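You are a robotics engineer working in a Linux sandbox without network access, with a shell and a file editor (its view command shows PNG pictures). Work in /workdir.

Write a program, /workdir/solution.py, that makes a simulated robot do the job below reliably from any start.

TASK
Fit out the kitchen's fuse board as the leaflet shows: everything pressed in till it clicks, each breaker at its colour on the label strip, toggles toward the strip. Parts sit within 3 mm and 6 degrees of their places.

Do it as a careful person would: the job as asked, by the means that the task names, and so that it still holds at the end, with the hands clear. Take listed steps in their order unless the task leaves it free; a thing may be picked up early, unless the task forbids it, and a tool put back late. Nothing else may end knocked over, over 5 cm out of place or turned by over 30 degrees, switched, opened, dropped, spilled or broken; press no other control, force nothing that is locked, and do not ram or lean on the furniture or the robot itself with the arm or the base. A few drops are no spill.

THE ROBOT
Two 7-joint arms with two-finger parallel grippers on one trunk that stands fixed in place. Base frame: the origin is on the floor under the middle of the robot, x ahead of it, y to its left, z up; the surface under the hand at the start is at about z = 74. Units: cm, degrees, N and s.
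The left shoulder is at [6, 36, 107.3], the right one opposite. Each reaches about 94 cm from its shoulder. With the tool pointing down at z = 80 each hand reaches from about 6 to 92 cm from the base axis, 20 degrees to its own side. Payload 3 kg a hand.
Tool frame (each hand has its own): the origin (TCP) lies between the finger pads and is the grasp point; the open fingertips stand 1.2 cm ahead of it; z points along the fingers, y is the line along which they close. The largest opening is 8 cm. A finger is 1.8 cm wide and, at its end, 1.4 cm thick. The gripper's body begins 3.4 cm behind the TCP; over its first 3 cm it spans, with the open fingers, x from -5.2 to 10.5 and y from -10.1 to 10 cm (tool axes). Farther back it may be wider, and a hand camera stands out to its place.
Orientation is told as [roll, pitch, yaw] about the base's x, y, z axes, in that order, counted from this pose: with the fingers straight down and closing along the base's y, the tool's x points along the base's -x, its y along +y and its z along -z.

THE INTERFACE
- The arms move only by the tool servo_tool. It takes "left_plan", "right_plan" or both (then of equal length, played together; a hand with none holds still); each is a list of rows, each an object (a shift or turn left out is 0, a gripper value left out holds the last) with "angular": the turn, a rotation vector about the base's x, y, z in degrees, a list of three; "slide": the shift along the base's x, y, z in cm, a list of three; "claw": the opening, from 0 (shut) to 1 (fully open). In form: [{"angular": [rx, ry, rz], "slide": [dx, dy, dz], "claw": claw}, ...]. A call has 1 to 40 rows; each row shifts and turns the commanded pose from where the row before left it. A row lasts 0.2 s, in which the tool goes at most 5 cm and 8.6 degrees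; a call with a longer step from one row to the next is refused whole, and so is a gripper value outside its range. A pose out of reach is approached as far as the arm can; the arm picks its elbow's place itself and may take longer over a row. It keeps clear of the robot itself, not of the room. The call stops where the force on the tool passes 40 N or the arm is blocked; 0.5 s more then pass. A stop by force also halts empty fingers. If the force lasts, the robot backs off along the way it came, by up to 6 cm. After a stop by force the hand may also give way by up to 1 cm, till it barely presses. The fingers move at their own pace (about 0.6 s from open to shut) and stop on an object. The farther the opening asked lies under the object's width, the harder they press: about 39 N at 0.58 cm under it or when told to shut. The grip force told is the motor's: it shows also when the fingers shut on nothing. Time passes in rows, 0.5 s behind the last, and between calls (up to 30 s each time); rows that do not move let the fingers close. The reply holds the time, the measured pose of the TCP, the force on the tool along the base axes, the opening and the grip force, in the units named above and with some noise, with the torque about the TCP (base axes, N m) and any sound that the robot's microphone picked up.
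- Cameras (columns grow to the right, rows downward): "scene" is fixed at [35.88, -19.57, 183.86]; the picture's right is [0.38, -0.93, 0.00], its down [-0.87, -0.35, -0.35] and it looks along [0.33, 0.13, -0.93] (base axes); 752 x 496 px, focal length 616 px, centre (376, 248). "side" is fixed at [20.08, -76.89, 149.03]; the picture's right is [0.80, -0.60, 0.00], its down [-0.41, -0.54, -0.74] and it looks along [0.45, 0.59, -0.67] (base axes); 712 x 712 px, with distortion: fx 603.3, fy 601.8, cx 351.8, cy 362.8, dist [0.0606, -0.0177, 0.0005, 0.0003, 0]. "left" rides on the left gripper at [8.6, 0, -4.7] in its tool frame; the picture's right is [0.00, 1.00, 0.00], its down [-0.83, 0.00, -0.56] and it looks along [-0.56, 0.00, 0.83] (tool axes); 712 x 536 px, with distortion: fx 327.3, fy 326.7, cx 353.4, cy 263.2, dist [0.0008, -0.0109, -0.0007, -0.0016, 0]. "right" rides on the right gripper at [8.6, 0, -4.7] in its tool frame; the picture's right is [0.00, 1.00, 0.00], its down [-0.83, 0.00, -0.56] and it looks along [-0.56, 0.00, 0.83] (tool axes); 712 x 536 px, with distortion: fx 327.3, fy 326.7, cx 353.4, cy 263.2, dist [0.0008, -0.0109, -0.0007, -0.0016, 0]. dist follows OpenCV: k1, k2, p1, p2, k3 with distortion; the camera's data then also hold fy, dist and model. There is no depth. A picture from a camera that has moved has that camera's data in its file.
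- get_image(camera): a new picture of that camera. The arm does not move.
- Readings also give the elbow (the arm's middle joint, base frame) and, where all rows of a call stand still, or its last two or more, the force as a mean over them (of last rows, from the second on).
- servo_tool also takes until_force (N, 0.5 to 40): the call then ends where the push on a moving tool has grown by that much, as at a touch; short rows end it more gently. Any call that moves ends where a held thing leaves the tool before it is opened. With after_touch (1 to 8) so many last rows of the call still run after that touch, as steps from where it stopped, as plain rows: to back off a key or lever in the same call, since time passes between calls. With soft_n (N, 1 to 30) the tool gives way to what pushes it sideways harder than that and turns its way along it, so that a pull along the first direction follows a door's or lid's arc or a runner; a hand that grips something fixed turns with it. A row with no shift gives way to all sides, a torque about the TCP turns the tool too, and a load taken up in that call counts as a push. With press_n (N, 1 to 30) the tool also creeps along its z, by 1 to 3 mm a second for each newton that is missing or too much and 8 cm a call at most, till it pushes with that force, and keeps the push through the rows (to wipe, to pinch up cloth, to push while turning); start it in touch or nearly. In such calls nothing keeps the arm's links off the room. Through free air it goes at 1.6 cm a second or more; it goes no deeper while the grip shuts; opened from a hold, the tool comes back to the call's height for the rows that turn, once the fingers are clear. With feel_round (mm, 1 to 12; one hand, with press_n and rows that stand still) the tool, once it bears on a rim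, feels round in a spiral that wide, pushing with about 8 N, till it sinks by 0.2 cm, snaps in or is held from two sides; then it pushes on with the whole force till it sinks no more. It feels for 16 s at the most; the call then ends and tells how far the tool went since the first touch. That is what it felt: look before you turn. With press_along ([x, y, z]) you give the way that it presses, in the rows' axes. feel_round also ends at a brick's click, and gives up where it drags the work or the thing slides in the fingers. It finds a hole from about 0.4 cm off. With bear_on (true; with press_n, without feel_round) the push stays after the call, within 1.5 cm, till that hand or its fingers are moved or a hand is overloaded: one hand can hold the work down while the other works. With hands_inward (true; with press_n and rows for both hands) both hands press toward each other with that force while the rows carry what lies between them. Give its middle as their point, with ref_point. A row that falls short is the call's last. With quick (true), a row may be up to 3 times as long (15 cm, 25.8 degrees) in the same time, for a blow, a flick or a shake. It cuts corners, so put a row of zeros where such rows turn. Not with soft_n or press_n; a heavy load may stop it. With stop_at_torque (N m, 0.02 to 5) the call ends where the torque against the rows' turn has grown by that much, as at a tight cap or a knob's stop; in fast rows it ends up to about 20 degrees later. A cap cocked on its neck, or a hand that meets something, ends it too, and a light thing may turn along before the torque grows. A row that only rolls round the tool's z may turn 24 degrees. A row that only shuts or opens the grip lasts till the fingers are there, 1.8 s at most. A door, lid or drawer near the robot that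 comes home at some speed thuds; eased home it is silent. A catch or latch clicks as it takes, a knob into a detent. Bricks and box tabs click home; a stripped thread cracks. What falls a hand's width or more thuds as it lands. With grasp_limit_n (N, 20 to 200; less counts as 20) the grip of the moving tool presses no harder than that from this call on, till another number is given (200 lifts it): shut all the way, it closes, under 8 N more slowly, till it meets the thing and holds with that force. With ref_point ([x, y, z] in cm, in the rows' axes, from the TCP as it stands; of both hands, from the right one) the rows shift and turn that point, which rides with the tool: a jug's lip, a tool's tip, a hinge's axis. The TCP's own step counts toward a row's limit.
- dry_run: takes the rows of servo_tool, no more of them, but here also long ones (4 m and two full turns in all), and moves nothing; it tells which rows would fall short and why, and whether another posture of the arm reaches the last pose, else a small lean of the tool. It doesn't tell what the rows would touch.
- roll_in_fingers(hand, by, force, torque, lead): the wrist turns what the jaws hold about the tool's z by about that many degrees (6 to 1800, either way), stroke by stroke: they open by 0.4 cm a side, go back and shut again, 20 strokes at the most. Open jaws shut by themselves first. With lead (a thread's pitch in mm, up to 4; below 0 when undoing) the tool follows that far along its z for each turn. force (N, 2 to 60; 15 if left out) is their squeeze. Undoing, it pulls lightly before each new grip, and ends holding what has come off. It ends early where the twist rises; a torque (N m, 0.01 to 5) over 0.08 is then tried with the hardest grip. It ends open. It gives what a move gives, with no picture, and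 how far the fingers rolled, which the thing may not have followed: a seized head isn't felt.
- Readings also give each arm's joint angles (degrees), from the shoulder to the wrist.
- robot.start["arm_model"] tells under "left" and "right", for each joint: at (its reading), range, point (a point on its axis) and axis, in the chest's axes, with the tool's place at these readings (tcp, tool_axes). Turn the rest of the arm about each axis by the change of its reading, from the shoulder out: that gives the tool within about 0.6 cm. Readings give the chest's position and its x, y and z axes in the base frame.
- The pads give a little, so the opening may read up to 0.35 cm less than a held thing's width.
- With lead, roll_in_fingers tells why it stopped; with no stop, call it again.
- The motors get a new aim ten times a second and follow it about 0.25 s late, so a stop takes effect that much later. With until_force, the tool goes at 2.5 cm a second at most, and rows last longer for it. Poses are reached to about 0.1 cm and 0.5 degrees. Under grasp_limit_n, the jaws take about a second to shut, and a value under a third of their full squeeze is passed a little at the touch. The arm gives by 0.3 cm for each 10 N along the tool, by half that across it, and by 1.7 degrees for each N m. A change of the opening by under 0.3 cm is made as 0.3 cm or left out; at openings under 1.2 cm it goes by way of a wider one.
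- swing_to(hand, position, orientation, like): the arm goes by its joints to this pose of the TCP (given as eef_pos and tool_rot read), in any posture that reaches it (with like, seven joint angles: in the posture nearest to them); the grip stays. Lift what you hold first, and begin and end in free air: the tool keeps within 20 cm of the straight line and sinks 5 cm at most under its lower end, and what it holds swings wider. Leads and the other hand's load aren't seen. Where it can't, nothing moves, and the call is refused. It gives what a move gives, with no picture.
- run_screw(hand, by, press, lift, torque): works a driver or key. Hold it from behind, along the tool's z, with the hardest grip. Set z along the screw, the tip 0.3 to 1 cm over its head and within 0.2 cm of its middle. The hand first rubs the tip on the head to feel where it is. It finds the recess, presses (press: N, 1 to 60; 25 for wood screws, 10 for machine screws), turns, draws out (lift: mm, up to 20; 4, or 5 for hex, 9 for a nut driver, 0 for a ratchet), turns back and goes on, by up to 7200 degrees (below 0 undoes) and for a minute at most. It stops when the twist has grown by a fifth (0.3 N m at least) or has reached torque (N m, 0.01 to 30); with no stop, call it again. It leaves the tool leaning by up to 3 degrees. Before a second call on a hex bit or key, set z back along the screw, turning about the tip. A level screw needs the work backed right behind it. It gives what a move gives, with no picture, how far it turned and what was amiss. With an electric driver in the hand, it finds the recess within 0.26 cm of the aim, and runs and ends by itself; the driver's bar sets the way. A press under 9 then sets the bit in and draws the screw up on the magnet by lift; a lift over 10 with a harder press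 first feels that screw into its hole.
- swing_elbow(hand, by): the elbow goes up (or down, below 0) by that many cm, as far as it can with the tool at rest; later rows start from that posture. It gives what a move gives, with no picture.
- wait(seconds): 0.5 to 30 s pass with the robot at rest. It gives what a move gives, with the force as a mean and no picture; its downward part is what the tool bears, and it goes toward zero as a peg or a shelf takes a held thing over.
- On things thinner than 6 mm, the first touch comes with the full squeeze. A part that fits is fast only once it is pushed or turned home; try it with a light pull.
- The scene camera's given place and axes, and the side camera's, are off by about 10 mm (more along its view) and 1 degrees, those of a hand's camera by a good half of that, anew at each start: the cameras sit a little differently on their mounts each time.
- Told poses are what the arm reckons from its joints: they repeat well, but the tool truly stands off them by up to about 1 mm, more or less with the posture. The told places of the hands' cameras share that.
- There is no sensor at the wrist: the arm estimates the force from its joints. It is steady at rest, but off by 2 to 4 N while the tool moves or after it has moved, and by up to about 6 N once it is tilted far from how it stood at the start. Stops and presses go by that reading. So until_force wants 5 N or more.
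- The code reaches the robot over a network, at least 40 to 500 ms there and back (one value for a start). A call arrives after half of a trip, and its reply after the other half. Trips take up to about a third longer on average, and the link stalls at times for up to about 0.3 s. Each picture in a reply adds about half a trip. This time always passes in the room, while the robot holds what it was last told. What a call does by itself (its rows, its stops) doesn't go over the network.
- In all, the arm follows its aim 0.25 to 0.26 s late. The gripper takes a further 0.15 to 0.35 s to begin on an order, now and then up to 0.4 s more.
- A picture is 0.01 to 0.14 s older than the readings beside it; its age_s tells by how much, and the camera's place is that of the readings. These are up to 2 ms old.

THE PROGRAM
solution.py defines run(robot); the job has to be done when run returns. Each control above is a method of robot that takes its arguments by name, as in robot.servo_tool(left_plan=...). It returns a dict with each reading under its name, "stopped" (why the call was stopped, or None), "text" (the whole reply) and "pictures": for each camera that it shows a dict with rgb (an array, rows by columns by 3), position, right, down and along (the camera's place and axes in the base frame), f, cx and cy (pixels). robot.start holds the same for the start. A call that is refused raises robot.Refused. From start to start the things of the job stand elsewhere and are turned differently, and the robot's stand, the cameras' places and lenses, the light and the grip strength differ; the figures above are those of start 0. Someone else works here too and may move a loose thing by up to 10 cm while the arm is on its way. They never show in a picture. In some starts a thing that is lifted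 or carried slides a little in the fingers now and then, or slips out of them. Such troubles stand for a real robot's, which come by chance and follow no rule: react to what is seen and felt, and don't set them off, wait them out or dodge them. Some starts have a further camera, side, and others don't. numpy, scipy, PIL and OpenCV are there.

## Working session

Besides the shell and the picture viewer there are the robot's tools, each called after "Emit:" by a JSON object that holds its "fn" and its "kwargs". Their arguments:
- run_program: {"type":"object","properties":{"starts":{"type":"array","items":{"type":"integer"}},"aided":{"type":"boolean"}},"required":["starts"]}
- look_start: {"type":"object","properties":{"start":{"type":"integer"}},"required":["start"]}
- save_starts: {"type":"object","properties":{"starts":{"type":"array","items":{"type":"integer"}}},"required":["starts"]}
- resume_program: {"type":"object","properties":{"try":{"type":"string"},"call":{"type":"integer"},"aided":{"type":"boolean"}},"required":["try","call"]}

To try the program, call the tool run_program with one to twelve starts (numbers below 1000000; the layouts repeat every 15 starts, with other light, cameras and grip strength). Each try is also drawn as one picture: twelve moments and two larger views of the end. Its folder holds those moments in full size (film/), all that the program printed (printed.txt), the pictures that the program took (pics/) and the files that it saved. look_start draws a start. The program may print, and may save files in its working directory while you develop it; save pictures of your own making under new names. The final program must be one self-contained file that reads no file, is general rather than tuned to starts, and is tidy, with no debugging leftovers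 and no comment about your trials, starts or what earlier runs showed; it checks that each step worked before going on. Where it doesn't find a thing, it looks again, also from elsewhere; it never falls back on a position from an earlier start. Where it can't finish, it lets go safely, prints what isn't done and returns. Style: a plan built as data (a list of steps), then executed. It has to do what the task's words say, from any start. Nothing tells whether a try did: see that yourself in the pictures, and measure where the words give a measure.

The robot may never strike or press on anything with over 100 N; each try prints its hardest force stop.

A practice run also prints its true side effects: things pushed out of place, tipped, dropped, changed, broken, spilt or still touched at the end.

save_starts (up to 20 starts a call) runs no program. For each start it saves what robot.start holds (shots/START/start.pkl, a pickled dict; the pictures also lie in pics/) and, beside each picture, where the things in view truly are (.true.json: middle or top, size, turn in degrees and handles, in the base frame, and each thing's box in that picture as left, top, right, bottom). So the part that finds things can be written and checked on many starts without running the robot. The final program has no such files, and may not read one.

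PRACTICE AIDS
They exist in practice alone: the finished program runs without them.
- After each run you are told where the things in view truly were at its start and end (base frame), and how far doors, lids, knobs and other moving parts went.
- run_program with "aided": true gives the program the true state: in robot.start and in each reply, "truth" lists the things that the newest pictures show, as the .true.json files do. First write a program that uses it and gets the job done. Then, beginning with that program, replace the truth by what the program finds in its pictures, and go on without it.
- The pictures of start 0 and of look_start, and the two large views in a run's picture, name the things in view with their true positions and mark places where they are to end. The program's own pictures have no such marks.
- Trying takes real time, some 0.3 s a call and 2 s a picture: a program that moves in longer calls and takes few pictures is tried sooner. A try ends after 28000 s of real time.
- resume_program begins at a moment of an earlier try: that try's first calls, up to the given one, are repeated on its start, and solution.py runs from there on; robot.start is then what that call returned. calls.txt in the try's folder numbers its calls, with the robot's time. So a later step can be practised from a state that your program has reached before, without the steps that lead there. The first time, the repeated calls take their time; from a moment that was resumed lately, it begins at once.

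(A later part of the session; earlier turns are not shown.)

```bash
cd /workdir; for s in 1252 1247 1245 1254; do echo == $s; grep -v "^    " runs/044_start$s/log.txt | grep -v "^  \(hold\|seat\|PRESS\|place\)" | tail -14 | cut -c1-230; done
```

```text
== 1252
parts t254 missing [] puru(64.2,-53.7,-3 q0.87) bluu(64.6,19.6,24 q0.81) orau(76.2,14.3,-3 q0.81) greu(79.0,20.7,-4 q0.92) puru(59.1,-48.1,-7 q0.65) puru(59.2,11.6,-4 q0.53) orau(71.3,-46.6,9 q0.80) greu(66.9,-36.6,14 q0.83) blau(
MOVE c410 for red module label 1 of the strip: right red module [74.23 -5.9  80.75] w4.5/6.1 tilt14 head88 st61.2 -> SEAT tilt0 head90 st64.0 cost 0.2 t7.4
MOVE c432 for black module label 2 of the strip: right black module [59.84  6.24 77.63] w4.5/6.1 tilt0 head78 st59.8 -> SEAT tilt0 head90 st62.5 cost 0.0 t1.2
MOVE c454 for purple module label 3 of the strip: right purple module [59.21 11.61 77.63] w4.5/6.1 tilt0 head86 st62.7 -> SEAT tilt0 head90 st61.5 cost 0.9 t2.1
MOVE c477 for blue module label 4 of the strip: left blue module [64.58 19.55 77.63] w4.5/6.1 tilt15 head-66 st49.8 -> SEAT tilt15 head-90 st70.2 cost 4.9 t5.1
STAGED DROP blue module [-1.57  6.07]
  INSPECT blue module [ 90.04 -21.75  74.85] q0.74 4 -> [ 90.04 -21.72  74.85] up[-0.  1. -0.] q0.96 [('blue breaker', [90.0, -21.8, 74.9], 90)]
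parts t106 missing [] puru(64.2,-53.7,-3 q0.87) orau(76.2,14.3,-3 q0.80) greu(79.0,20.7,-4 q0.91) puru(59.1,-48.1,-6 q0.66) orau(71.3,-46.6,9 q0.75) greu(66.9,-36.6,14 q0.85) blau(76.8,-41.3,2 q0.87) whiu(62.5,26.9,7 q0.89) whiu(7
MOVE c539 for blue module label 4 of the strip: right blue module [ 90.04 -21.72  74.85] w0.0/0.0 tilt30 head180 st70.1 -> drag[ 91.11 -22.43] up90 tilt30 head180 st67.8 cost 666.9 t64.3
MOVE c544 for blue module label 4 of the strip: right blue module [ 90.22 -21.79  74.85] w0.0/0.0 tilt30 head180 st67.9 -> drag[ 88.95 -21.21] up90 tilt30 head180 st63.5 cost 669.4 t55.8
  INSPECT blue module [ 85.39 -20.5   74.85] q1.00 4 -> None []
  !drag: the blue module is not where it was left
  INSPECT blue module [ 89.41 -21.58  74.85] q0.72 4 -> [ 89.4  -21.58  74.87] up[ 0. -1.  0.] q0.86 [('blue breaker', [89.4, -21.7, 74.9], 90)]
parts t191 missing [] puru(64.2,-53.7,-3 q0.84) orau(76.2,14.3,-3 q0.86) greu(79.0,20.7,-4 q0.89) puru(59.1,-48.1,-6 q0.69) orau(71.3,-46.6,9 q0.73) greu(66.9,-36.6,14 q0.85) blau(76.8,-41.3,2 q0.82) whiu(62.5,26.9,7 q0.90) whiu(7
== 1247
  INSPECT purple module [91.47 -8.83 75.06] q0.47 4 -> [91.37 -8.79 74.93] up[-0.   -1.   -0.01] q0.60 [('purple breaker', [91.4, -8.8, 74.9], 90)]
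parts t163 missing [] orau(73.1,28.5,30 q0.70) greu(79.1,21.4,-1 q0.88) whiu(63.9,25.4,-2 q0.84) puru(91.4,-8.8,-16 q0.60 z74.9 up[-0.   -1.   -0.01])
MOVE c1034 for purple module label 10 of the strip: right purple module [91.37 -8.79 74.93] w0.0/0.0 tilt30 head195 st71.1 -> drag[89.72 -9.87] up90 tilt30 head195 st71.3 cost 680.0 t36.4
  INSPECT purple module [90.72 -6.38 74.93] q1.00 4 -> [90.98 -6.46 74.85] up[-0. -1.  0.] q0.67 [('purple breaker', [91.0, -6.5, 74.9], 90)]
MOVE c1056 for purple module label 10 of the strip: right purple module [90.98 -6.46 74.85] w0.0/0.0 tilt30 head195 st71.5 -> drag[ 89.99 -12.46] up90 tilt30 head195 st70.7 cost 682.1 t54.1
  INSPECT purple module [90.98 -8.96 74.85] q1.00 4 -> [91.02 -8.71 74.95] up[-0.   -1.    0.01] q0.62 [('purple breaker', [91.0, -8.7, 74.9], 90)]
MOVE c1078 for purple module label 10 of the strip: right purple module [91.02 -8.71 74.95] w0.0/0.0 tilt30 head195 st70.8 -> drag[90.04 -9.71] up90 tilt30 head195 st71.6 cost 690.3 t35.3
  INSPECT purple module [91.02 -6.21 74.95] q1.00 4 -> [91.12 -6.08 74.88] up[-0.   -1.    0.02] q0.79 [('purple breaker', [91.1, -6.1, 74.9], 90)]
  !choose: no grip on the purple module was found
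  INSPECT purple module [91.16 -6.09 74.85] q0.70 4 -> [91.17 -6.09 74.85] up[ 0. -1.  0.] q0.63 [('purple breaker', [91.1, -6.1, 74.9], 90)]
parts t144 missing [] orau(73.1,28.5,30 q0.72) greu(79.1,21.4,-1 q0.90) whiu(63.9,25.4,-2 q0.83) puru(91.2,-6.1,-16 q0.63 z74.9 up[ 0. -1.  0.])
MOVE c1146 for purple module label 10 of the strip: right purple module [91.17 -6.09 74.85] w0.0/0.0 tilt30 head195 st71.8 -> drag[ 90.18 -12.08] up90 tilt30 head195 st71.0 cost 697.8 t60.4
  INSPECT purple module [91.17 -8.59 74.85] q1.00 4 -> [91.31 -8.31 75.13] up[ 0.04 -1.   -0.02] q0.49 [('purple breaker', [91.3, -8.2, 74.9], 90)]
  !choose: no grip on the purple module was found
== 1245
parts t97 missing ['purple module'] orau(76.1,11.3,28 q0.70) greu(77.2,19.3,-2 q0.79) whiu(63.9,28.6,37 q0.84)
  INSPECT purple module [74.68 -9.66 77.65] q0.00 4 -> None []
parts t77 missing ['purple module'] orau(76.1,11.3,28 q0.74) greu(77.2,19.3,-2 q0.93) whiu(63.9,28.6,37 q0.99)
  !choose: no purple module was found
  INSPECT purple module [ 77.85 -20.83  80.56] q0.00 4 -> None [('purple breaker', [77.1, -21.6, 79.0], 170)]
parts t156 missing ['purple module'] orau(76.1,11.3,28 q0.71) greu(77.1,19.3,-2 q0.80) whiu(63.9,28.6,37 q0.81)
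  INSPECT purple module [ 77.66 -17.63  80.9 ] q0.00 4 -> None []
parts t80 missing ['purple module'] orau(76.1,11.3,28 q0.74) greu(77.1,19.3,-2 q0.92) whiu(63.9,28.6,37 q0.96)
  !choose: no purple module was found
  INSPECT purple module [ 77.76 -20.72  79.58] q0.00 4 -> None [('purple breaker', [77.1, -21.6, 79.0], 170)]
parts t46 missing ['purple module'] orau(76.1,11.3,28 q0.69) greu(77.1,19.3,-2 q0.78) whiu(63.9,28.7,37 q0.85)
  INSPECT purple module [ 77.8  -25.35  80.78] q0.00 4 -> None []
parts t61 missing ['purple module'] orau(76.1,11.3,28 q0.73) greu(77.1,19.3,-2 q0.91) whiu(63.9,28.7,37 q0.97)
  !choose: no purple module was found
== 1254
MOVE c632 for purple module label 3 of the strip: right purple module [ 60.93 -45.92  77.64] w4.5/6.1 tilt0 head89 st47.5 -> SEAT tilt0 head90 st61.5 cost 0.9 t2.7
MOVE c655 for blue module label 4 of the strip: right blue module [62.93 19.29 77.63] w4.5/6.1 tilt5 head63 st69.0 -> SEAT tilt5 head90 st60.3 cost 1.5 t1.9
  INSPECT blue module [99.22 15.38 74.85] q0.78 4 -> [99.22 15.38 74.85] up[0. 1. 0.] q0.73 [('blue breaker', [99.3, 15.4, 74.9], 90)]
parts t87 missing [] puru(62.2,-54.1,19 q0.82) orau(77.9,12.3,-6 q0.86) greu(69.9,27.1,60 q0.78) puru(77.5,30.0,30 q0.78) orau(61.4,-35.3,-27 q0.86) greu(65.8,-41.3,8 q0.76) blau(61.6,2.0,-0 q1.00) whiu(73.0,-52.4,20 q0.94) whiu(6
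  !choose: no grip on the blue module was found
  INSPECT blue module [99.2  15.39 74.85] q0.82 4 -> [99.21 15.37 74.85] up[0. 1. 0.] q0.75 [('blue breaker', [99.3, 15.4, 74.9], 90)]
parts t130 missing [] puru(62.3,-54.0,20 q0.79) orau(77.9,12.3,-7 q0.87) greu(69.9,27.1,60 q0.81) puru(77.5,30.0,30 q0.79) orau(61.4,-35.3,-26 q0.87) greu(65.9,-41.3,8 q0.74) blau(61.6,2.0,-0 q1.00) whiu(73.0,-52.4,21 q0.98) whiu(
  !choose: no grip on the blue module was found
  INSPECT blue module [99.23 15.36 74.85] q0.78 4 -> [99.23 15.36 74.85] up[0. 1. 0.] q0.71 [('blue breaker', [99.3, 15.4, 74.9], 90)]
parts t78 missing [] puru(62.3,-54.1,19 q0.82) orau(77.9,12.3,-6 q0.84) greu(69.9,27.1,60 q0.79) puru(77.5,30.0,30 q0.76) orau(61.4,-35.3,-27 q0.90) greu(65.8,-41.3,8 q0.74) blau(61.6,2.0,-0 q1.00) whiu(73.0,-52.4,21 q0.89) whiu(6
  !choose: no grip on the blue module was found
  INSPECT blue module [99.21 15.37 74.85] q0.80 4 -> [99.21 15.37 74.85] up[0. 1. 0.] q0.74 [('blue breaker', [99.3, 15.4, 74.9], 90)]
parts t69 missing [] puru(62.3,-54.1,19 q0.83) orau(77.9,12.3,-6 q0.84) greu(69.9,27.1,60 q0.83) puru(77.5,30.0,30 q0.78) orau(61.4,-35.3,-27 q0.87) greu(65.8,-41.3,8 q0.74) blau(61.6,2.0,-0 q0.96) whiu(73.1,-52.4,21 q0.92) whiu(6
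  !choose: no grip on the blue module was found
```

```bash
cd /workdir; awk '/MOVE c655/{f=1} f' runs/044_start1254/log.txt | head -16 | cut -c1-420; echo; awk '/MOVE c477/{f=1} f' runs/044_start1252/log.txt | head -16 | cut -c1-260; echo;  grep -B7 -A3 "STAGED DROP purple" runs/044_start1247/log.txt | cut -c1-200; grep -A70 "STAGED DROP purple" runs/044_start1247/log.txt | grep -v "^    " | cut -c1-200; cat dev/t_last.py
```

```text
MOVE c655 for blue module label 4 of the strip: right blue module [62.93 19.29 77.63] w4.5/6.1 tilt5 head63 st69.0 -> SEAT tilt5 head90 st60.3 cost 1.5 t1.9
    c656 r n3  [71.14, -11.15, 84.44] [0.8, -0.5, 89.9] F [0.2, 0.2, 0.6] op 6.1 0.0 t 1706.2 ['stops so far: 1']
    c657 r n11  [62.74, 18.97, 85.88] [-0.1, -4.9, 62.6] F [-1.3, 0.3, 0.2] op 6.1 0.1 t 1709.5 ['stops so far: 1']
  place [-0.07  0.13 -0.  ]/[0.  0.  0.3] share 0.83 True
    c659 r n2  [62.85, 19.17, 85.9] [-0.1, -4.9, 62.6] F [-0.4, -0.7, 0.7] op 6.1 0.1 t 1711.5 ['stops so far: 1']
    c660 r n13 until=6  [62.86, 19.19, 79.98] [-0.1, -4.8, 63.1] F [0.0, 0.2, 1.7] op 6.1 0.1 t 1714.9 ['stops so far: 1']
    c661 r n2 until=8  [62.85, 19.2, 80.03] [0.4, -5.0, 63.1] F [-1.5, -0.5, 0.5] op 6.1 0.0 t 1716.1 ['stops so far: 1']
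    c662 r n3  [62.85, 19.2, 80.03] [0.4, -5.1, 63.1] F [-1.2, -0.5, 0.6] op 4.51 42.7 t 1718.2 ['stops so far: 1']
    c663 r n3  [62.85, 19.2, 80.03] [0.4, -5.1, 63.1] F [-1.2, -0.2, 0.6] op 4.51 21.7 t 1719.6 ['stops so far: 1']
    c664 r n22  [77.78, -8.26, 91.2] [-7.4, -3.8, 104.7] F [1.0, 1.3, 1.6] op 4.21 0.0 t 1725.5 ['stops so far: 1', 'stopped in row 14 (right hand): the held thing left the tool; the commanded pose is now th']
    c665 r n3  [77.77, -8.21, 91.21] [-7.4, -3.8, 104.6] F [1.2, 1.0, 1.5] op 6.1 0.0 t 1727.0 ['stops so far: 1']
    c666 r n2  [77.77, -8.21, 91.21] [-7.4, -3.8, 104.6] F [1.4, 1.2, 1.5] op 6.1 0.1 t 1728.1 ['stops so far: 1']
    c667 r n3  [77.77, -8.21, 91.21] [-7.4, -3.8, 104.6] F [1.5, 1.2, 1.7] op 7.99 0.0 t 1729.7 ['stops so far: 1']
    c668 r n19  [74.93, -57.13, 102.25] [0.1, -0.1, 90.2] F [-0.1, 0.2, -1.3] op 7.99 0.0 t 1734.2 ['stops so far: 1']
    c670 r n15  [67.95, -49.92, 102.32] [-0.1, 0.2, -0.3] F [-1.2, 0.0, 1.5] op 7.99 0.1 t 1738.3 ['stops so far: 1']
    c672 r n15  [74.94, -42.94, 102.3] [-0.1, 0.0, -89.8] F [-1.5, 0.8, 1.0] op 7.99 0.1 t 1742.5 ['stops so far: 1']

MOVE c477 for blue module label 4 of the strip: left blue module [64.58 19.55 77.63] w4.5/6.1 tilt15 head-66 st49.8 -> SEAT tilt15 head-90 st70.2 cost 4.9 t5.1
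    c478 l n3  [40.08, 62.98, 103.21] [0.0, 0.0, 0.0] F [1.6, -1.1, -0.9] op 6.08 0.0 t 1236.0 
    c479 l n18  [64.68, 19.25, 83.83] [0.2, -15.0, -66.1] F [-0.6, -1.0, -2.1] op 6.08 0.1 t 1240.8 
  place [ 0.03 -0.04 -0.  ]/[-0.   0.  -0.2] share 0.89 True
    c481 l n2  [64.77, 19.27, 83.84] [-0.3, -14.9, -66.4] F [-0.3, -1.2, -2.0] op 6.08 0.0 t 1243.8 
    c482 l n9 until=6  [64.82, 19.32, 80.15] [0.1, -15.0, -66.6] F [0.6, -1.6, -1.3] op 6.08 0.0 t 1246.6 
    c483 l n2 until=8  [64.69, 19.19, 80.18] [0.1, -15.0, -66.1] F [-0.3, -2.3, -0.8] op 6.08 0.1 t 1248.1 
    c484 l n3  [64.7, 19.22, 80.17] [0.2, -15.0, -66.1] F [-0.8, -2.2, -0.9] op 4.5 42.0 t 1250.5 
    c485 l n3  [64.7, 19.22, 80.17] [0.2, -15.0, -66.1] F [-0.1, -2.4, -1.0] op 4.5 20.9 t 1252.2 
    c486 l n17  [72.83, -10.71, 91.96] [5.4, -19.7, -92.2] F [0.7, -3.5, -1.7] op 4.5 20.8 t 1260.9 
    c487 l n3  [72.84, -10.68, 91.95] [5.4, -19.7, -92.6] F [0.3, -4.1, 0.2] op 7.99 0.0 t 1263.1 
STAGED DROP blue module [-1.57  6.07]
    c488 l n3  [72.84, -10.68, 91.95] [5.4, -19.7, -92.6] F [0.3, -4.0, 0.2] op 7.99 0.1 t 1264.8 
    c489 l n2  [72.84, -10.68, 91.95] [5.4, -19.7, -92.6] F [0.3, -4.1, 0.2] op 7.99 0.1 t 1266.2 
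    c490 r n3  [39.95, -63.01, 103.44] [0.4, 0.2, 0.1] F [-1.0, -2.4, -0.1] op 7.99 0.0 t 1268.3 
    c491 l n27  [39.87, 63.02, 103.22] [0.0, 0.0, 0.1] F [1.5, -1.4, -1.8] op 7.99 0.0 t 1274.8 

    c821 r n2  [62.66, 11.93, 85.84] [-0.2, 0.0, 98.7] F [2.9, 1.4, 0.6] op 6.1 0.1 t 2101.3 ['stops so far: 1, the hardest at 40 N']
    c822 r n13 until=6  [62.65, 11.93, 79.95] [-0.1, 0.1, 99.2] F [0.8, 0.9, 0.2] op 6.1 0.0 t 2104.8 ['stops so far: 1, the hardest at 40 N']
    c823 r n2 until=8  [62.65, 11.92, 79.96] [0.3, -0.2, 98.7] F [2.2, 0.7, 0.1] op 6.1 0.0 t 2106.2 ['stops so far: 1, the hardest at 40 N']
    c824 r n3  [62.65, 11.92, 79.95] [0.3, -0.2, 98.7] F [2.2, 0.6, 0.4] op 4.5 38.8 t 2108.3 ['stops so far: 1, the hardest at 40 N']
    c825 r n3  [62.65, 11.92, 79.95] [0.3, -0.2, 98.7] F [2.4, 1.1, 0.2] op 4.5 19.6 t 2110.0 ['stops so far: 1, the hardest at 40 N']
    c826 r n13  [77.0, -9.37, 90.32] [-0.3, 8.2, 140.6] F [2.2, 1.0, -0.1] op 4.5 19.6 t 2118.4 ['stops so far: 1, the hardest at 40 N']
    c827 r n3  [77.03, -9.36, 90.33] [-0.3, 8.1, 140.6] F [2.0, 1.9, 0.3] op 8.0 0.2 t 2120.3 ['stops so far: 1, the hardest at 40 N']
STAGED DROP purple module [2.41 7.3 ]
    c828 r n3  [77.03, -9.36, 90.33] [-0.3, 8.1, 140.6] F [2.0, 1.9, 0.3] op 8.0 0.1 t 2121.8 ['stops so far: 1, the hardest at 40 N']
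    c829 r n2  [77.03, -9.36, 90.33] [-0.3, 8.1, 140.6] F [1.9, 1.9, 0.2] op 8.0 0.1 t 2123.3 ['stops so far: 1, the hardest at 40 N']
    c830 r n3  [77.03, -9.36, 90.33] [-0.3, 8.1, 140.6] F [1.9, 1.9, 0.2] op 8.0 0.0 t 2124.8 ['stops so far: 1, the hardest at 40 N']
STAGED DROP purple module [2.41 7.3 ]
  INSPECT purple module [90.95 -6.56 74.85] q0.62 4 -> [90.96 -6.56 74.85] up[ 0. -1.  0.] q0.65 [('purple breaker', [90.9, -6.6, 74.9], 90)]
parts t158 missing [] orau(73.1,28.5,30 q0.71) greu(79.1,21.4,-2 q0.89) whiu(63.9,25.4,-2 q0.83) puru(91.0,-6.6,-15 q0.65 z74.9 up[ 0. -1.  0.])
MOVE c876 for purple module label 10 of the strip: right purple module [90.96 -6.56 74.85] w0.0/0.0 tilt30 head195 st71.4 -> drag[ 90.02 -12.57] up90 tilt30 head195 st70.7 cost 694.9 t74.9
  place [-0.    0.   -0.03]/[ 0.  -0.3  0. ] share 0.82 True
  INSPECT purple module [90.96 -9.06 74.85] q1.00 4 -> [91.02 -8.97 74.91] up[-0.   -1.    0.02] q0.66 [('purple breaker', [91.1, -8.9, 74.9], 90)]
MOVE c897 for purple module label 10 of the strip: right purple module [91.02 -8.97 74.91] w0.0/0.0 tilt30 head195 st70.7 -> drag[90.09 -9.99] up89 tilt30 head195 st71.5 cost 678.7 t54.5
  place [0.03 0.   0.05]/[ 0.   0.1 -0. ] share 0.81 True
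  INSPECT purple module [91.02 -6.47 74.91] q1.00 4 -> [91.21 -6.65 74.86] up[-0.   -1.    0.03] q0.70 [('purple breaker', [91.2, -6.6, 74.9], 90)]
  !choose: no grip on the purple module was found
import sys,glob,os,json,cv2,numpy as np
r=glob.glob('/workdir/runs/'+sys.argv[1])[0];a,b=int(sys.argv[2]),int(sys.argv[3])
fs=sorted((f for f in glob.glob(r+'/pics/*.png') if '/000_' not in f),key=lambda f:int(os.path.basename(f).split('_')[0]))
cs=[int(l.split()[0]) for l in open(r+'/calls.txt') if 'get_image' in l];ims=[]
for c,f in zip(cs,fs):
    if a<=c<=b:
        j=json.load(open(f[:-3]+'json'));print(c,os.path.basename(f),np.round(j['position'],1),np.round(j['along'],2))
        im=cv2.resize(cv2.imread(f)[::-1,::-1].copy(),(534,402));cv2.putText(im,str(c),(4,18),0,.6,(0,255,255),2);ims.append(im)
while len(ims)%3: ims.append(ims[0]*0)
cv2.imwrite('/workdir/v/a.png',np.vstack([np.hstack(ims[k:k+3]) for k in range(0,len(ims),3)]))
```

```bash
cd /workdir; export OMP_NUM_THREADS=1; ls runs/044_start1250/pics | grep png | sed -n '18,34p' | tr '\n' ' '; grep -n get_image runs/044_start1250/calls.txt | sed -n '14,30p' | tr '\n' ' '; python3 dev/t_last.py 044_start1250 110 141
```

```text
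047_left.png 051_left.png 057_right.png 067_right.png 070_right.png 088_left.png 097_left.png 110_right.png 118_right.png 122_right.png 137_right.png 146_right.png 155_right.png 163_right.png 166_right.png 191_right.png 193_right.png 38:38 68.0 s get_image 41:41 72.7 s get_image 46:46 111.5 s get_image 53:53 127.5 s get_image 56:56 131.8 s get_image 71:71 165.6 s get_image 78:78 179.9 s get_image 90:90 203.9 s get_image 97:97 215.7 s get_image 100:100 219.1 s get_image 113:113 243.8 s get_image 121:121 260.6 s get_image 130:130 271.9 s get_image 137:137 283.4 s get_image 140:140 286.7 s get_image 162:162 328.7 s get_image 164:164 332.4 s get_image 113 137_right.png [ 96.9 -48.   94.6] [ 0.02 -0.   -1.  ]
121 146_right.png [ 70.4 -29.7  90. ] [-0.   -0.01 -1.  ]
130 155_right.png [ 65.2 -32.4  88.2] [ 0.45  0.45 -0.77]
137 163_right.png [ 74.2 -27.1  86. ] [ 0.63 -0.   -0.77]
140 166_right.png [ 74.3 -27.   82.9] [ 0.61 -0.   -0.79]
```

View /workdir/v/a.png

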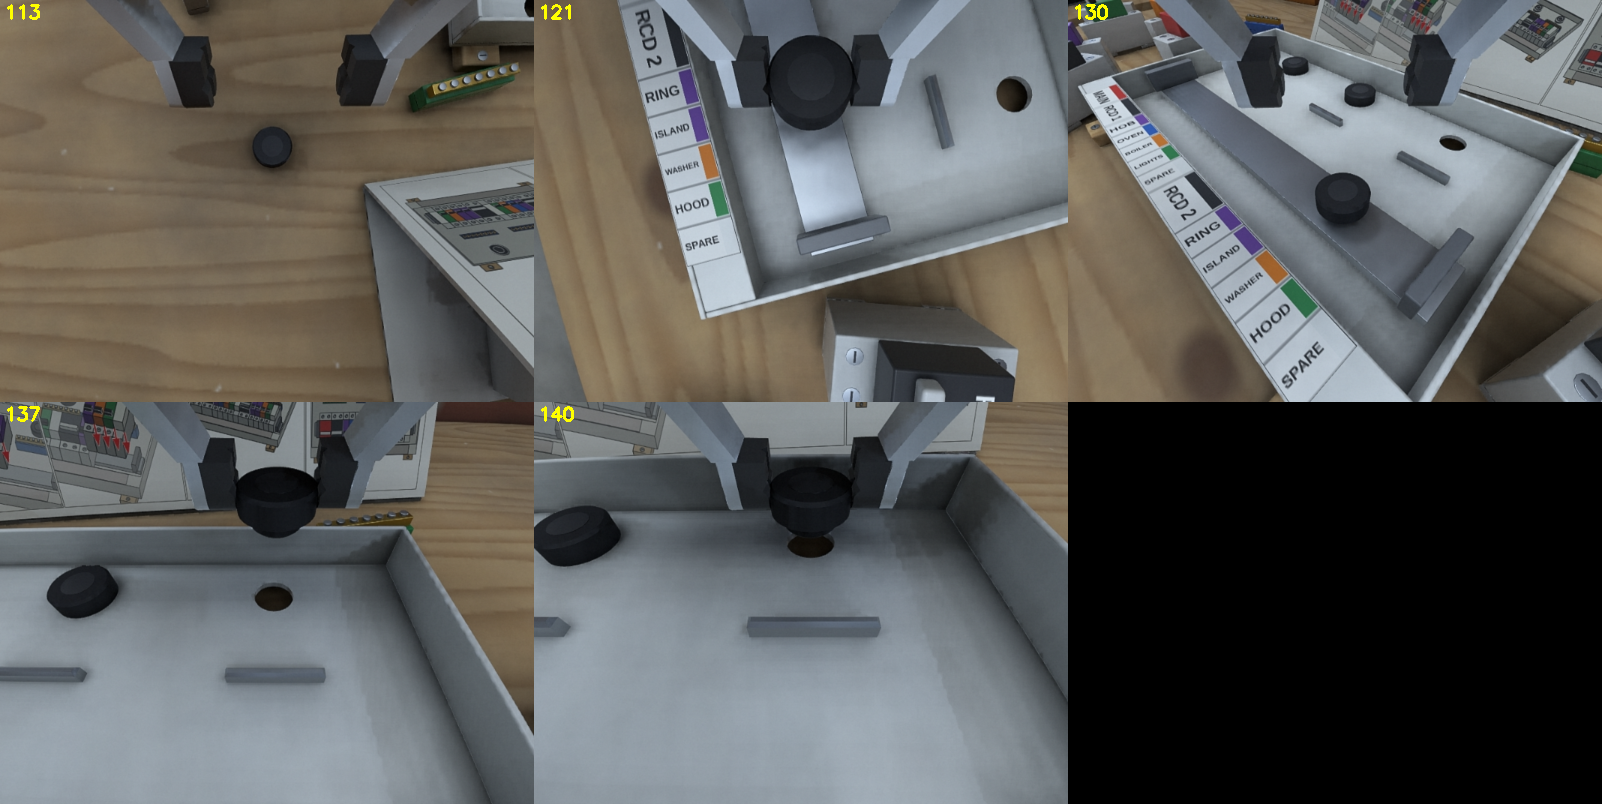

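```bash
cd /workdir; grep -h "c145 r" runs/044_start1250/log.txt | cut -c1-600; grep -h "FEEL grommet" runs/0[34]*/log.txt | cut -c1-120 | head -40; echo; grep -h "PRESS grommet" runs/0[34]*/log.txt | awk '{print $NF}' | sort | uniq -c; grep "PRESS grommet.*False" runs/0[34]*/log.txt | cut -c1-170; grep -h "PRESS grommet" runs/04*/log.txt | cut -c1-120 | shuf -n 14 --random-source=solution.py; awk '/MOVE c209/{f=1} f' runs/044_start1250/log.txt | grep -v "^    " | cut -c1-200
```

```text
    c145 r n3 press=8 feel_=3  [83.07, -27.0, 77.53] [0.2, -3.8, 0.3] F [0.3, 0.6, 0.4] op 2.85 18.8 t 298.4 ['the right tool went since the first touch: [-0.13, -0.05, -0.02]', 'stopped in row 3 (right hand): it sank and bears again, or is held from two sides; the com']
  FEEL grommet touch [-0.01  0.01  0.61]/[-0.1  0.5 -0.1] end [0.02 0.05 0.15]/[ 0.3 -0.7 -0.3]
  FEEL grommet touch [-0.02  0.04  0.58]/[-0.5  0.   0.1] end [-0.1  -0.05  0.16]/[ 0.3 -0.8  0.5]
  FEEL grommet touch [ 0.02 -0.07  0.52]/[0.1 0.  0. ] end [ 0.   -0.11  0.14]/[ 0.6 -0.5  1. ]
  FEEL grommet touch [0.04 0.14 0.71]/[ 0.1 -0.1 -0. ] end [-0.25  0.15  0.18]/[ 0.  -0.1 -0.2]
  FEEL grommet touch [0.07 0.02 0.68]/[0.  0.  0.2] end [-0.01 -0.01  0.18]/[ 0.1 -0.2  0.3]
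  FEEL grommet touch [0.02 0.01 0.58]/[-0.2 -0.   0.2] end [-0.05  0.01  0.16]/[ 0.2 -0.8  0.1]
  FEEL grommet touch [ 0.07 -0.03  0.6 ]/[-0.4 -0.   0.1] end [-0.04 -0.09  0.21]/[ 0.3 -0.5  0.2]
  FEEL grommet touch [ 0.08 -0.05  0.75]/[ 0.2 -0.  -0.2] end [-0.06 -0.02  0.24]/[ 0.2 -0.3 -0.1]
  FEEL grommet touch [ 0.04 -0.04  0.63]/[ 0.  -0.1  0.1] end [-0.01 -0.1   0.17]/[-0.2 -0.8  0.7]
  FEEL grommet touch [0.01 0.03 0.6 ]/[0.2 0.1 0.1] end [-0.07 -0.01  0.21]/[ 0.6 -0.7  0. ]
  FEEL grommet touch [0.2  0.02 0.68]/[ 0.1 -0.2  0.2] end [ 0.06 -0.03  0.18]/[ 0.4 -0.6  0.2]
  FEEL grommet touch [ 0.14 -0.01  0.48]/[ 0.1 -0.1  0.2] end [ 0.08 -0.05  0.12]/[ 0.2 -0.9  0.2]
  FEEL grommet touch [ 0.07 -0.13  0.62]/[0.1 0.2 0.3] end [ 0.04 -0.12  0.2 ]/[ 0.2 -0.8  0.3]
  FEEL grommet touch [0.11 0.09 0.68]/[-0.1 -0.2  0.1] end [-0.02  0.03  0.21]/[ 0.4 -0.5  0.4]
  FEEL grommet touch [ 0.09 -0.04  0.74]/[ 0.1  0.4 -0. ] end [ 0.01 -0.03  0.21]/[ 0.2  0.1 -0.1]
  FEEL grommet touch [-0.04  0.05  0.59]/[ 0.1 -0.2  0.2] end [ 0.   -0.07  0.18]/[ 0.6 -0.6  0.8]
  FEEL grommet touch [0.12 0.04 0.75]/[ 0.1 -0.2 -0.2] end [0.01 0.01 0.1 ]/[ 0.  -0.2 -0.2]
  FEEL grommet touch [0.13 0.   0.49]/[-0.2  0.1  0.2] end [0.11 0.   0.15]/[ 0.6 -0.9 -0.4]
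  FEEL grommet touch [0.04 0.09 0.73]/[-0.1  0.2 -0. ] end [-0.09  0.07  0.24]/[ 0.4 -0.1 -0.1]
  FEEL grommet touch [0.   0.11 0.64]/[ 0.   0.3 -0.3] end [-0.06  0.08  0.25]/[ 0.2 -0.6 -0.4]
  FEEL grommet touch [0.07 0.05 0.55]/[ 0.1 -0.3 -0.2] end [-0.02  0.02  0.13]/[ 0.6 -1.2 -0.1]
  FEEL grommet touch [0.05 0.03 0.58]/[ 0.2 -0.  -0. ] end [-0.01  0.04  0.14]/[ 0.3 -0.8  0.8]
  FEEL grommet touch [0.01 0.03 0.54]/[-0.3 -0.  -0. ] end [-0.03  0.    0.09]/[ 0.1 -0.3 -0.2]
  FEEL grommet touch [ 0.03 -0.    0.63]/[-0.   0.2  0.3] end [-0.04 -0.07  0.18]/[ 0.5 -0.7 -0.1]
  FEEL grommet touch [ 0.05 -0.    0.49]/[-0.1 -0.1  0. ] end [ 0.07 -0.08  0.08]/[ 0.3 -0.7  0.8]
  FEEL grommet touch [ 0.02 -0.03  0.75]/[ 0.2 -0.1  0.1] end [-0.15 -0.02  0.19]/[ 0.3  0.1 -0.3]
  FEEL grommet touch [0.1  0.02 0.65]/[-0.4  0.   0.1] end [-0.01  0.02  0.22]/[ 0.5 -0.7 -0.1]
  FEEL grommet touch [ 0.07 -0.01  0.51]/[-0.2  0.1  0.1] end [ 0.09 -0.02  0.14]/[ 0.3 -0.7  0.4]
  FEEL grommet touch [ 0.01 -0.04  0.65]/[-0.1  0.1  0. ] end [-0.06 -0.01  0.22]/[0.4 0.  0.4]
  FEEL grommet touch [0.13 0.01 0.57]/[0.2 0.3 0. ] end [ 0.12 -0.04  0.15]/[ 0.5 -1.   0.2]
  FEEL grommet touch [ 0.18 -0.08  0.72]/[-0.1  0.1  0.3] end [ 0.1  -0.07  0.2 ]/[-0.1 -0.1  0.3]
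  FEEL grommet touch [ 0.06 -0.03  0.5 ]/[-0.   0.1  0. ] end [ 0.16 -0.06  0.08]/[ 0.5 -0.9  0.1]
  FEEL grommet touch [-0.04  0.09  0.6 ]/[ 0.1 -0.   0.4] end [-0.11  0.1   0.15]/[ 0.5 -0.6  0. ]
  FEEL grommet touch [-0.    0.14  0.61]/[ 0.1  0.  -0.2] end [-0.05  0.12  0.12]/[-0.  -0.6 -0.1]
  FEEL grommet touch [ 0.11 -0.04  0.72]/[ 0.1 -0.  -0.2] end [ 0.06 -0.02  0.24]/[0.2 0.2 0. ]
  FEEL grommet touch [ 0.08 -0.03  0.55]/[-0.4  0.  -0. ] end [0.1  0.01 0.03]/[-0.2 -0.4  0. ]
  FEEL grommet touch [-0.09  0.03  0.5 ]/[-0.1  0.1  0.1] end [-0.08 -0.06  0.13]/[ 0.6 -0.6  1.1]
  FEEL grommet touch [0.07 0.05 0.67]/[ 0.  -0.3  0.1] end [-0.07  0.04  0.2 ]/[ 0.2 -0.6  0.3]
  FEEL grommet touch [-0.03  0.02  0.59]/[-0.1  0.2  0.1] end [-0.12 -0.01  0.17]/[ 0.5 -0.6  0.1]
  FEEL grommet touch [0.02 0.07 0.34]/[ 0.3 -0.5 -0. ] end [-0.    0.04  0.13]/[ 0.8 -0.7  0.6]

      4 False
    125 True
runs/044_start1250/log.txt:  PRESS grommet touch [ 0.02 -0.    0.45]/[ 0.1 -0.9  0.3] end [ 0.35 -0.    0.28]/[ 0.3 -1.5  0.5] click False
runs/044_start1250/log.txt:  PRESS grommet touch [0.98 0.06 0.35]/[ 0.3 -1.6  0.4] end [ 1.1  -0.06 -0.26]/[-0.1 -1.1  0.1] click False
runs/044_start1250/log.txt:  PRESS grommet touch [-0.1  -0.09  0.05]/[-0.3 -0.1  0.2] end [ 0.13 -0.14 -0.14]/[-0.  -1.3  0.2] click False
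runs/044_start1250/log.txt:  PRESS grommet touch [1.04 0.01 1.53]/[-0.  -1.3  0.2] end [ 1.2  -0.04  1.52]/[ 0.1 -0.9  0.2] click False
  PRESS grommet touch [-0.05  0.18  0.1 ]/[ 0.  -0.3  0.2] end [-0.04  0.21 -0.05]/[ 0.3 -1.1  0.2] click True
  PRESS grommet touch [0.   0.07 0.12]/[-0.1 -0.1  0. ] end [ 0.05  0.03 -0.04]/[-0.2 -1.1  0.1] click True
  PRESS grommet touch [-0.05 -0.01  0.06]/[-0.2 -0.3 -0.1] end [ 0.03 -0.04 -0.09]/[-0.4 -1.5 -0. ] click True
  PRESS grommet touch [-0.15 -0.02  0.19]/[ 0.3  0.1 -0.3] end [-0.14 -0.01  0.08]/[ 0.6 -0.7  0.2] click True
  PRESS grommet touch [ 0.1  -0.07  0.2 ]/[-0.1 -0.1  0.3] end [ 0.05 -0.04  0.09]/[ 0.2 -0.9  0.5] click True
  PRESS grommet touch [ 0.1  -0.04  0.08]/[-0.2 -0.1 -0. ] end [ 0.08 -0.04 -0.03]/[ 0.2 -0.9  0. ] click True
  PRESS grommet touch [0.01 0.03 0.13]/[ 0.  -0.2  0.3] end [ 0.01  0.01 -0.01]/[ 0.  -1.3  0.3] click True
  PRESS grommet touch [-0.03  0.03  0.2 ]/[ 0.3 -0.1  0.3] end [0.01 0.07 0.05]/[ 0.1 -1.2  0.2] click True
  PRESS grommet touch [0.1  0.06 0.11]/[ 0.4 -0.3  0.2] end [ 0.14  0.06 -0.04]/[ 0.4 -1.3  0.1] click True
  PRESS grommet touch [0.04 0.06 0.11]/[-0.2 -0.2  0. ] end [ 0.07  0.11 -0.08]/[ 0.3 -0.7  0.7] click True
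  PRESS grommet touch [ 0.07 -0.03  0.17]/[-0.1 -0.2 -0. ] end [ 0.1  -0.04  0.  ]/[-0.1 -1.  -0.1] click True
  PRESS grommet touch [0.07 0.02 0.06]/[-0.1 -0.5  0.2] end [ 0.07  0.04 -0.06]/[ 0.3  0.  -0.2] click True
  PRESS grommet touch [0.08 0.07 0.06]/[ 0.2 -0.6 -0. ] end [ 0.08  0.04 -0.05]/[ 0.1 -1.7 -0. ] click True
  PRESS grommet touch [ 0.13 -0.08  0.08]/[ 0.4 -0.5  0.3] end [ 0.13 -0.07 -0.1 ]/[ 0.4 -1.   0.4] click True
MOVE c209 for grommet right hole: right grommet [ 81.34 -27.01  75.73] w3.0/4.6 tilt4 head-1 st66.6 -> SEAT tilt5 head0 st68.0 cost 1.0 t2.9
  place [-0.01  0.01 -0.  ]/[-0. -0.  0.] share 0.81 True
  hold [ 0.06 -0.01  0.01]/[ 0.2 -0.4 -0. ] share 0.63 of 55
  seat [ 0.03 -0.01  0.02] [-0.01  0.01  0.02] share 0.96
  hold [ 0.18  0.   -0.05]/[ 0.2 -1.4 -0. ] share 0.69 of 55
  seat [-0.1  -0.02  0.01] [-0.08  0.02  0.02] share 0.72
  PRESS grommet touch [-0.1  -0.09  0.05]/[-0.3 -0.1  0.2] end [ 0.13 -0.14 -0.14]/[-0.  -1.3  0.2] click False
  PRESS grommet touch [1.04 0.01 1.53]/[-0.  -1.3  0.2] end [ 1.2  -0.04  1.52]/[ 0.1 -0.9  0.2] click False
  !press_home: the grommet did not click
  INSPECT grommet [ 83.18 -27.15  76.33] q0.89 4 -> [ 83.14 -27.12  76.46] up[-0.02  0.08 -1.  ] q0.91 [('cable grommet', [83.1, -27.1, 76.3], 180)]
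parts t77 missing [] greb(89.1,-33.1,13 q0.78) blub(91.0,11.3,20 q0.90) blub(83.9,21.3,21 q0.58) redu(77.3,4.8,7 q0.89) puru(64.7,12.0,-17 q0.82) bluu(61.1,17.0,4 q0.73) orau(78.9,14.5,9 q0.86) greu(7
```

```bash
cd /workdir; cat src/30_view.py | sed -n 1,169p; grep -h "left the tool" runs/04[0-4]*/log.txt | grep -o "op [0-9.]* [0-9.]*" | sort | uniq -c | sort -rn | head
```

```text
# ---------------------------------------------------------------- pictures


class View:
    """One picture with its camera; `own` are the solids of the hand that took it."""

    def __init__(self, camera, picture, own=NOTHING):
        self.camera, self.own = camera, own
        self.rgb = picture["rgb"]
        self.smooth = cv2.GaussianBlur(self.rgb.astype(np.float32) / 255, (0, 0), 0.8)
        self.size = np.array(self.rgb.shape[1::-1])
        axes = np.array([picture["right"], picture["down"], picture["along"]]).T
        self.pose = self.told = frame(picture["position"], Rotation.from_matrix(axes).as_rotvec(degrees=True))
        self.focal = np.array([picture["f"], picture.get("fy", picture["f"])], float)
        self.centre = np.array([picture["cx"], picture["cy"]], float)
        self.distortion = np.array(picture.get("dist", np.zeros(5)), float)

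    @property
    def eye(self):
        return self.pose[:3, 3]

    def correct(self, mount_error):
        self.pose = self.told @ frame(mount_error[:3], mount_error[3:])

    def project(self, points):
        local = (points - self.eye) @ self.pose[:3, :3]
        depth = np.maximum(local[..., 2], 1e-3)
        x, y = np.clip(local[..., 0] / depth, -1.6, 1.6), np.clip(local[..., 1] / depth, -1.6, 1.6)
        k1, k2, p1, p2, k3 = self.distortion
        r = x * x + y * y
        gain = 1 + r * (k1 + r * (k2 + r * k3)) + 2 * (p1 * y + p2 * x)
        return np.stack([x * gain + p2 * r, y * gain + p1 * r], -1) * self.focal + self.centre

    def rays(self, pixels):
        lens = np.array([[self.focal[0], 0, self.centre[0]], [0, self.focal[1], self.centre[1]], [0, 0, 1]])
        plane = cv2.undistortPoints(np.asarray(pixels, float).reshape(-1, 1, 2), lens, self.distortion)[:, 0]
        return unit(np.c_[plane, np.ones(len(plane))] @ self.pose[:3, :3].T)

    def inside(self, pixels, border=0):
        return ((pixels >= border) & (pixels <= self.size - 1 - border)).all(-1)

    def sees(self, points, blockers=NOTHING):
        seen = self.inside(self.project(points), 4)
        seen[seen] = ~(self.own + blockers).hides(self.eye, points[seen])
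        return seen

    def sample(self, pixels, image=None):
        """Interpolated values at a two-dimensional array of pixels."""
        return cv2.remap(self.smooth if image is None else image, pixels.astype(np.float32), None,
                         cv2.INTER_LINEAR, borderMode=cv2.BORDER_REPLICATE)

    def edges_near(self, shape, pose, blockers, reach):
        """Seeks each visible outline sample's edge within `reach` cm across the outline.

        Returns the samples' points, the pixels found, their normals and the edges' strengths."""
        points = apply(pose, shape.outline[:, 0])
        tangents, facings = shape.outline[:, 1] @ pose[:3, :3].T, shape.outline[:, 2:] @ pose[:3, :3].T
        keep = ((facings * (self.eye - points)[:, None]).sum(2) >= 0).all(1)
        keep[keep] = self.sees(points[keep], blockers + shape.core.at(pose))
        keep &= np.linalg.norm(np.cross(tangents, unit(points - self.eye)), axis=1) > 0.35
        if not keep.any():
            return np.zeros((0, 3)), np.zeros((0, 2)), np.zeros((0, 2)), np.zeros(0)
        points = points[keep]
        pixels = self.project(points)
        along = unit(self.project(points + 0.01 * tangents[keep]) - pixels)
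        across = along[:, ::-1] * (-1, 1)
        radius = np.clip(reach * self.focal[0] / np.linalg.norm(points - self.eye, axis=1), 2, 30)[:, None]
        steps = np.arange(-np.ceil(radius.max()) - 1.5, np.ceil(radius.max()) + 1.6, 0.5)
        track = pixels[:, None] + steps[:, None] * across[:, None]
        profile = sum(self.sample(track + k * along[:, None]) for k in (-1.5, 0, 1.5)) / 3
        slope = np.linalg.norm(profile[:, 4:] - profile[:, :-4], axis=2) / 2
        before, peak, after, steps = slope[:, :-2], slope[:, 1:-1], slope[:, 2:], steps[3:-3]
        merit = peak * (peak >= before) * (peak > after) * np.exp(-(steps / radius) ** 2) * (abs(steps) <= radius)
        best = np.arange(len(points)), merit.argmax(1)
        bend = np.minimum(before[best] - 2 * peak[best] + after[best], -1e-9)
        shift = steps[best[1]] + np.clip(0.25 * (before[best] - after[best]) / bend, -0.5, 0.5)
        return points, pixels + shift[:, None] * across, across, peak[best] * (merit[best] > 0)


def solve(errors, values, spread, weights=1.0, tolerance=np.inf):
    """Robust Gauss-Newton steps for values that are expected within `spread` of zero."""
    for _ in range(3):
        error = errors(values)
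        slopes = np.stack([(errors(values + 1e-3 * step) - error) * 1e3 for step in np.diag(spread)], 1)
        weighted = slopes.T * (weights / (1 + (error / tolerance) ** 2))
        values = values - spread * np.linalg.solve(weighted @ slopes + np.eye(len(values)),
                                                   weighted @ error + values / spread)
    return values


def fit_outline(shape, views, arrange, spread, reaches, blockers=NOTHING, values=None):
    """Adjusts values till the shape's outline lies on the pictures' edges.

    arrange(values) returns the shape's pose. Also returns the share of the outline that found its edge."""
    spread = np.array(spread, float)
    values = np.zeros(len(spread)) if values is None else values
    for reach in reaches:
        pose = arrange(values)
        found = [view.edges_near(shape, pose, blockers, reach) for view in views]
        strength = np.concatenate([edges[3] for edges in found])
        if len(strength) < 8:
            return values, 0.0
        local = [apply(np.linalg.inv(pose), edges[0]) for edges in found]
        scale = np.concatenate([view.focal[0] / np.linalg.norm(edges[0] - view.eye, axis=1)
                                for view, edges in zip(views, found)])

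        def errors(trial):
            moved = arrange(trial)
            return np.concatenate([((view.project(apply(moved, points)) - edges[1]) * edges[2]).sum(1)
                                   for view, points, edges in zip(views, local, found)])

        tolerance = np.maximum(0.5, reach * scale / 4)
        weights = np.clip(strength / 0.04, 0, 1) ** 2 / (2 * tolerance) ** 2
        values = solve(errors, values, spread, weights, tolerance)
    return values, float(np.mean((abs(errors(values)) < np.maximum(1.0, 0.06 * scale)) & (strength > 0.01)))


def ground_grid(x_range, y_range, z, cell):
    x, y = np.meshgrid(np.arange(*x_range, cell), np.arange(*y_range, cell), indexing="ij")
    return np.stack([x, y, np.full(x.shape, z)], -1)


def match_board(view):
    """Where the pale tray with its rail and holes best matches a picture from afar, or None."""
    x, y, _ = ground_grid((-13.5, 13.6), (-19.5, 19.6), 0, 0.5).transpose(2, 0, 1)
    look = 1.0 * ((abs(x) < 11) & (abs(y) < 17)) - 0.3 * ((abs(x - RAIL_X) < 1.75) & (abs(y) < 15))
    look -= 1.5 * (np.hypot(x - HOLE_X, (y + 5) % 10 - 5) < 1.1) * (abs(y) < 12)
    look = ndimage.gaussian_filter(look, 1.0).astype(np.float32)
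    pale = np.log(view.smooth + 0.02) @ np.float32([-0.5, 0, 1.5])
    best, pose = 0.6, None
    for yaw in range(-45, 46, 3):
        grid = apply(flat(70, 0, yaw), ground_grid((-60, 60), (-70, 70), 2.5, 0.5))
        score = cv2.matchTemplate(view.sample(view.project(grid), pale), look, cv2.TM_CCOEFF_NORMED)
        i, j = np.unravel_index(score.argmax(), score.shape)
        if score[i, j] > best:
            best, pose = score[i, j], flat(*grid[i + x.shape[0] // 2, j + x.shape[1] // 2, :2], yaw)
    return pose


def sight_board(view, guess, within):
    """The board's pose in this picture's camera frame, sought up to `within` cm from a guess, or None."""
    if view.sees(apply(guess, BOARD.outline[:, 0])).mean() < 0.6:
        return None
    steps = 1.2 * np.arange(-round(within / 1.2), round(within / 1.2) + 1)
    for shift in sorted(itertools.product(steps, steps, (0, -1.5, 1.5)), key=np.linalg.norm):
        start = frame(view.pose[:3, :3] @ shift) @ guess
        values, share = fit_outline(BOARD, [view], lambda v: nudged(start, v), [1.0] * 6,
                                    (1.0, 0.8, 0.6, 0.45, 0.3, 0.2, 0.15, 0.15))
        if share > 0.87:
            return np.linalg.inv(view.pose) @ nudged(start, values)
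    return None


def calibrate(sightings):
    """The board's pose and each camera's mounting error that explain the board as each view saw it."""
    board = flat(*np.median([(*pose[:2, 3], yaw_of(pose)) for pose in
                             (view.told @ seen for view, seen in sightings.items())], axis=0))
    cameras = sorted({view.camera for view in sightings})
    marks = np.array([(x, y, FLOOR) for x in (-8, 8) for y in (-10, 10)])

    def errors(values):
        points, mounts = apply(nudged(board, (*values[:2], 0, 0, 0, values[2])), marks), values[3:].reshape(-1, 2, 3)
        return np.ravel([apply(np.linalg.inv(view.told @ frame(*mounts[cameras.index(view.camera)])), points)
                         - apply(seen, marks) for view, seen in sightings.items()]) / 0.1

    spread = np.array([3, 3, 3] + [0.5, 0.5, 1.0, 0.6, 0.6, 0.6] * len(cameras))
    values = solve(errors, np.zeros(len(spread)), spread)
    values = solve(errors, values, spread, tolerance=1.5)
    return nudged(board, (*values[:2], 0, 0, 0, values[2])), dict(zip(cameras, values[3:].reshape(-1, 6)))
      6 op 4.11 0.1
      4 op 4.21 0.0
      3 op 4.22 0.1
      2 op 6.58 0.1
      2 op 4.23 0.1
      2 op 4.21 0.1
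      2 op 2.43 0.0
      1 op 6.71 0.1
      1 op 6.56 0.1
      1 op 4.3 0.0
```

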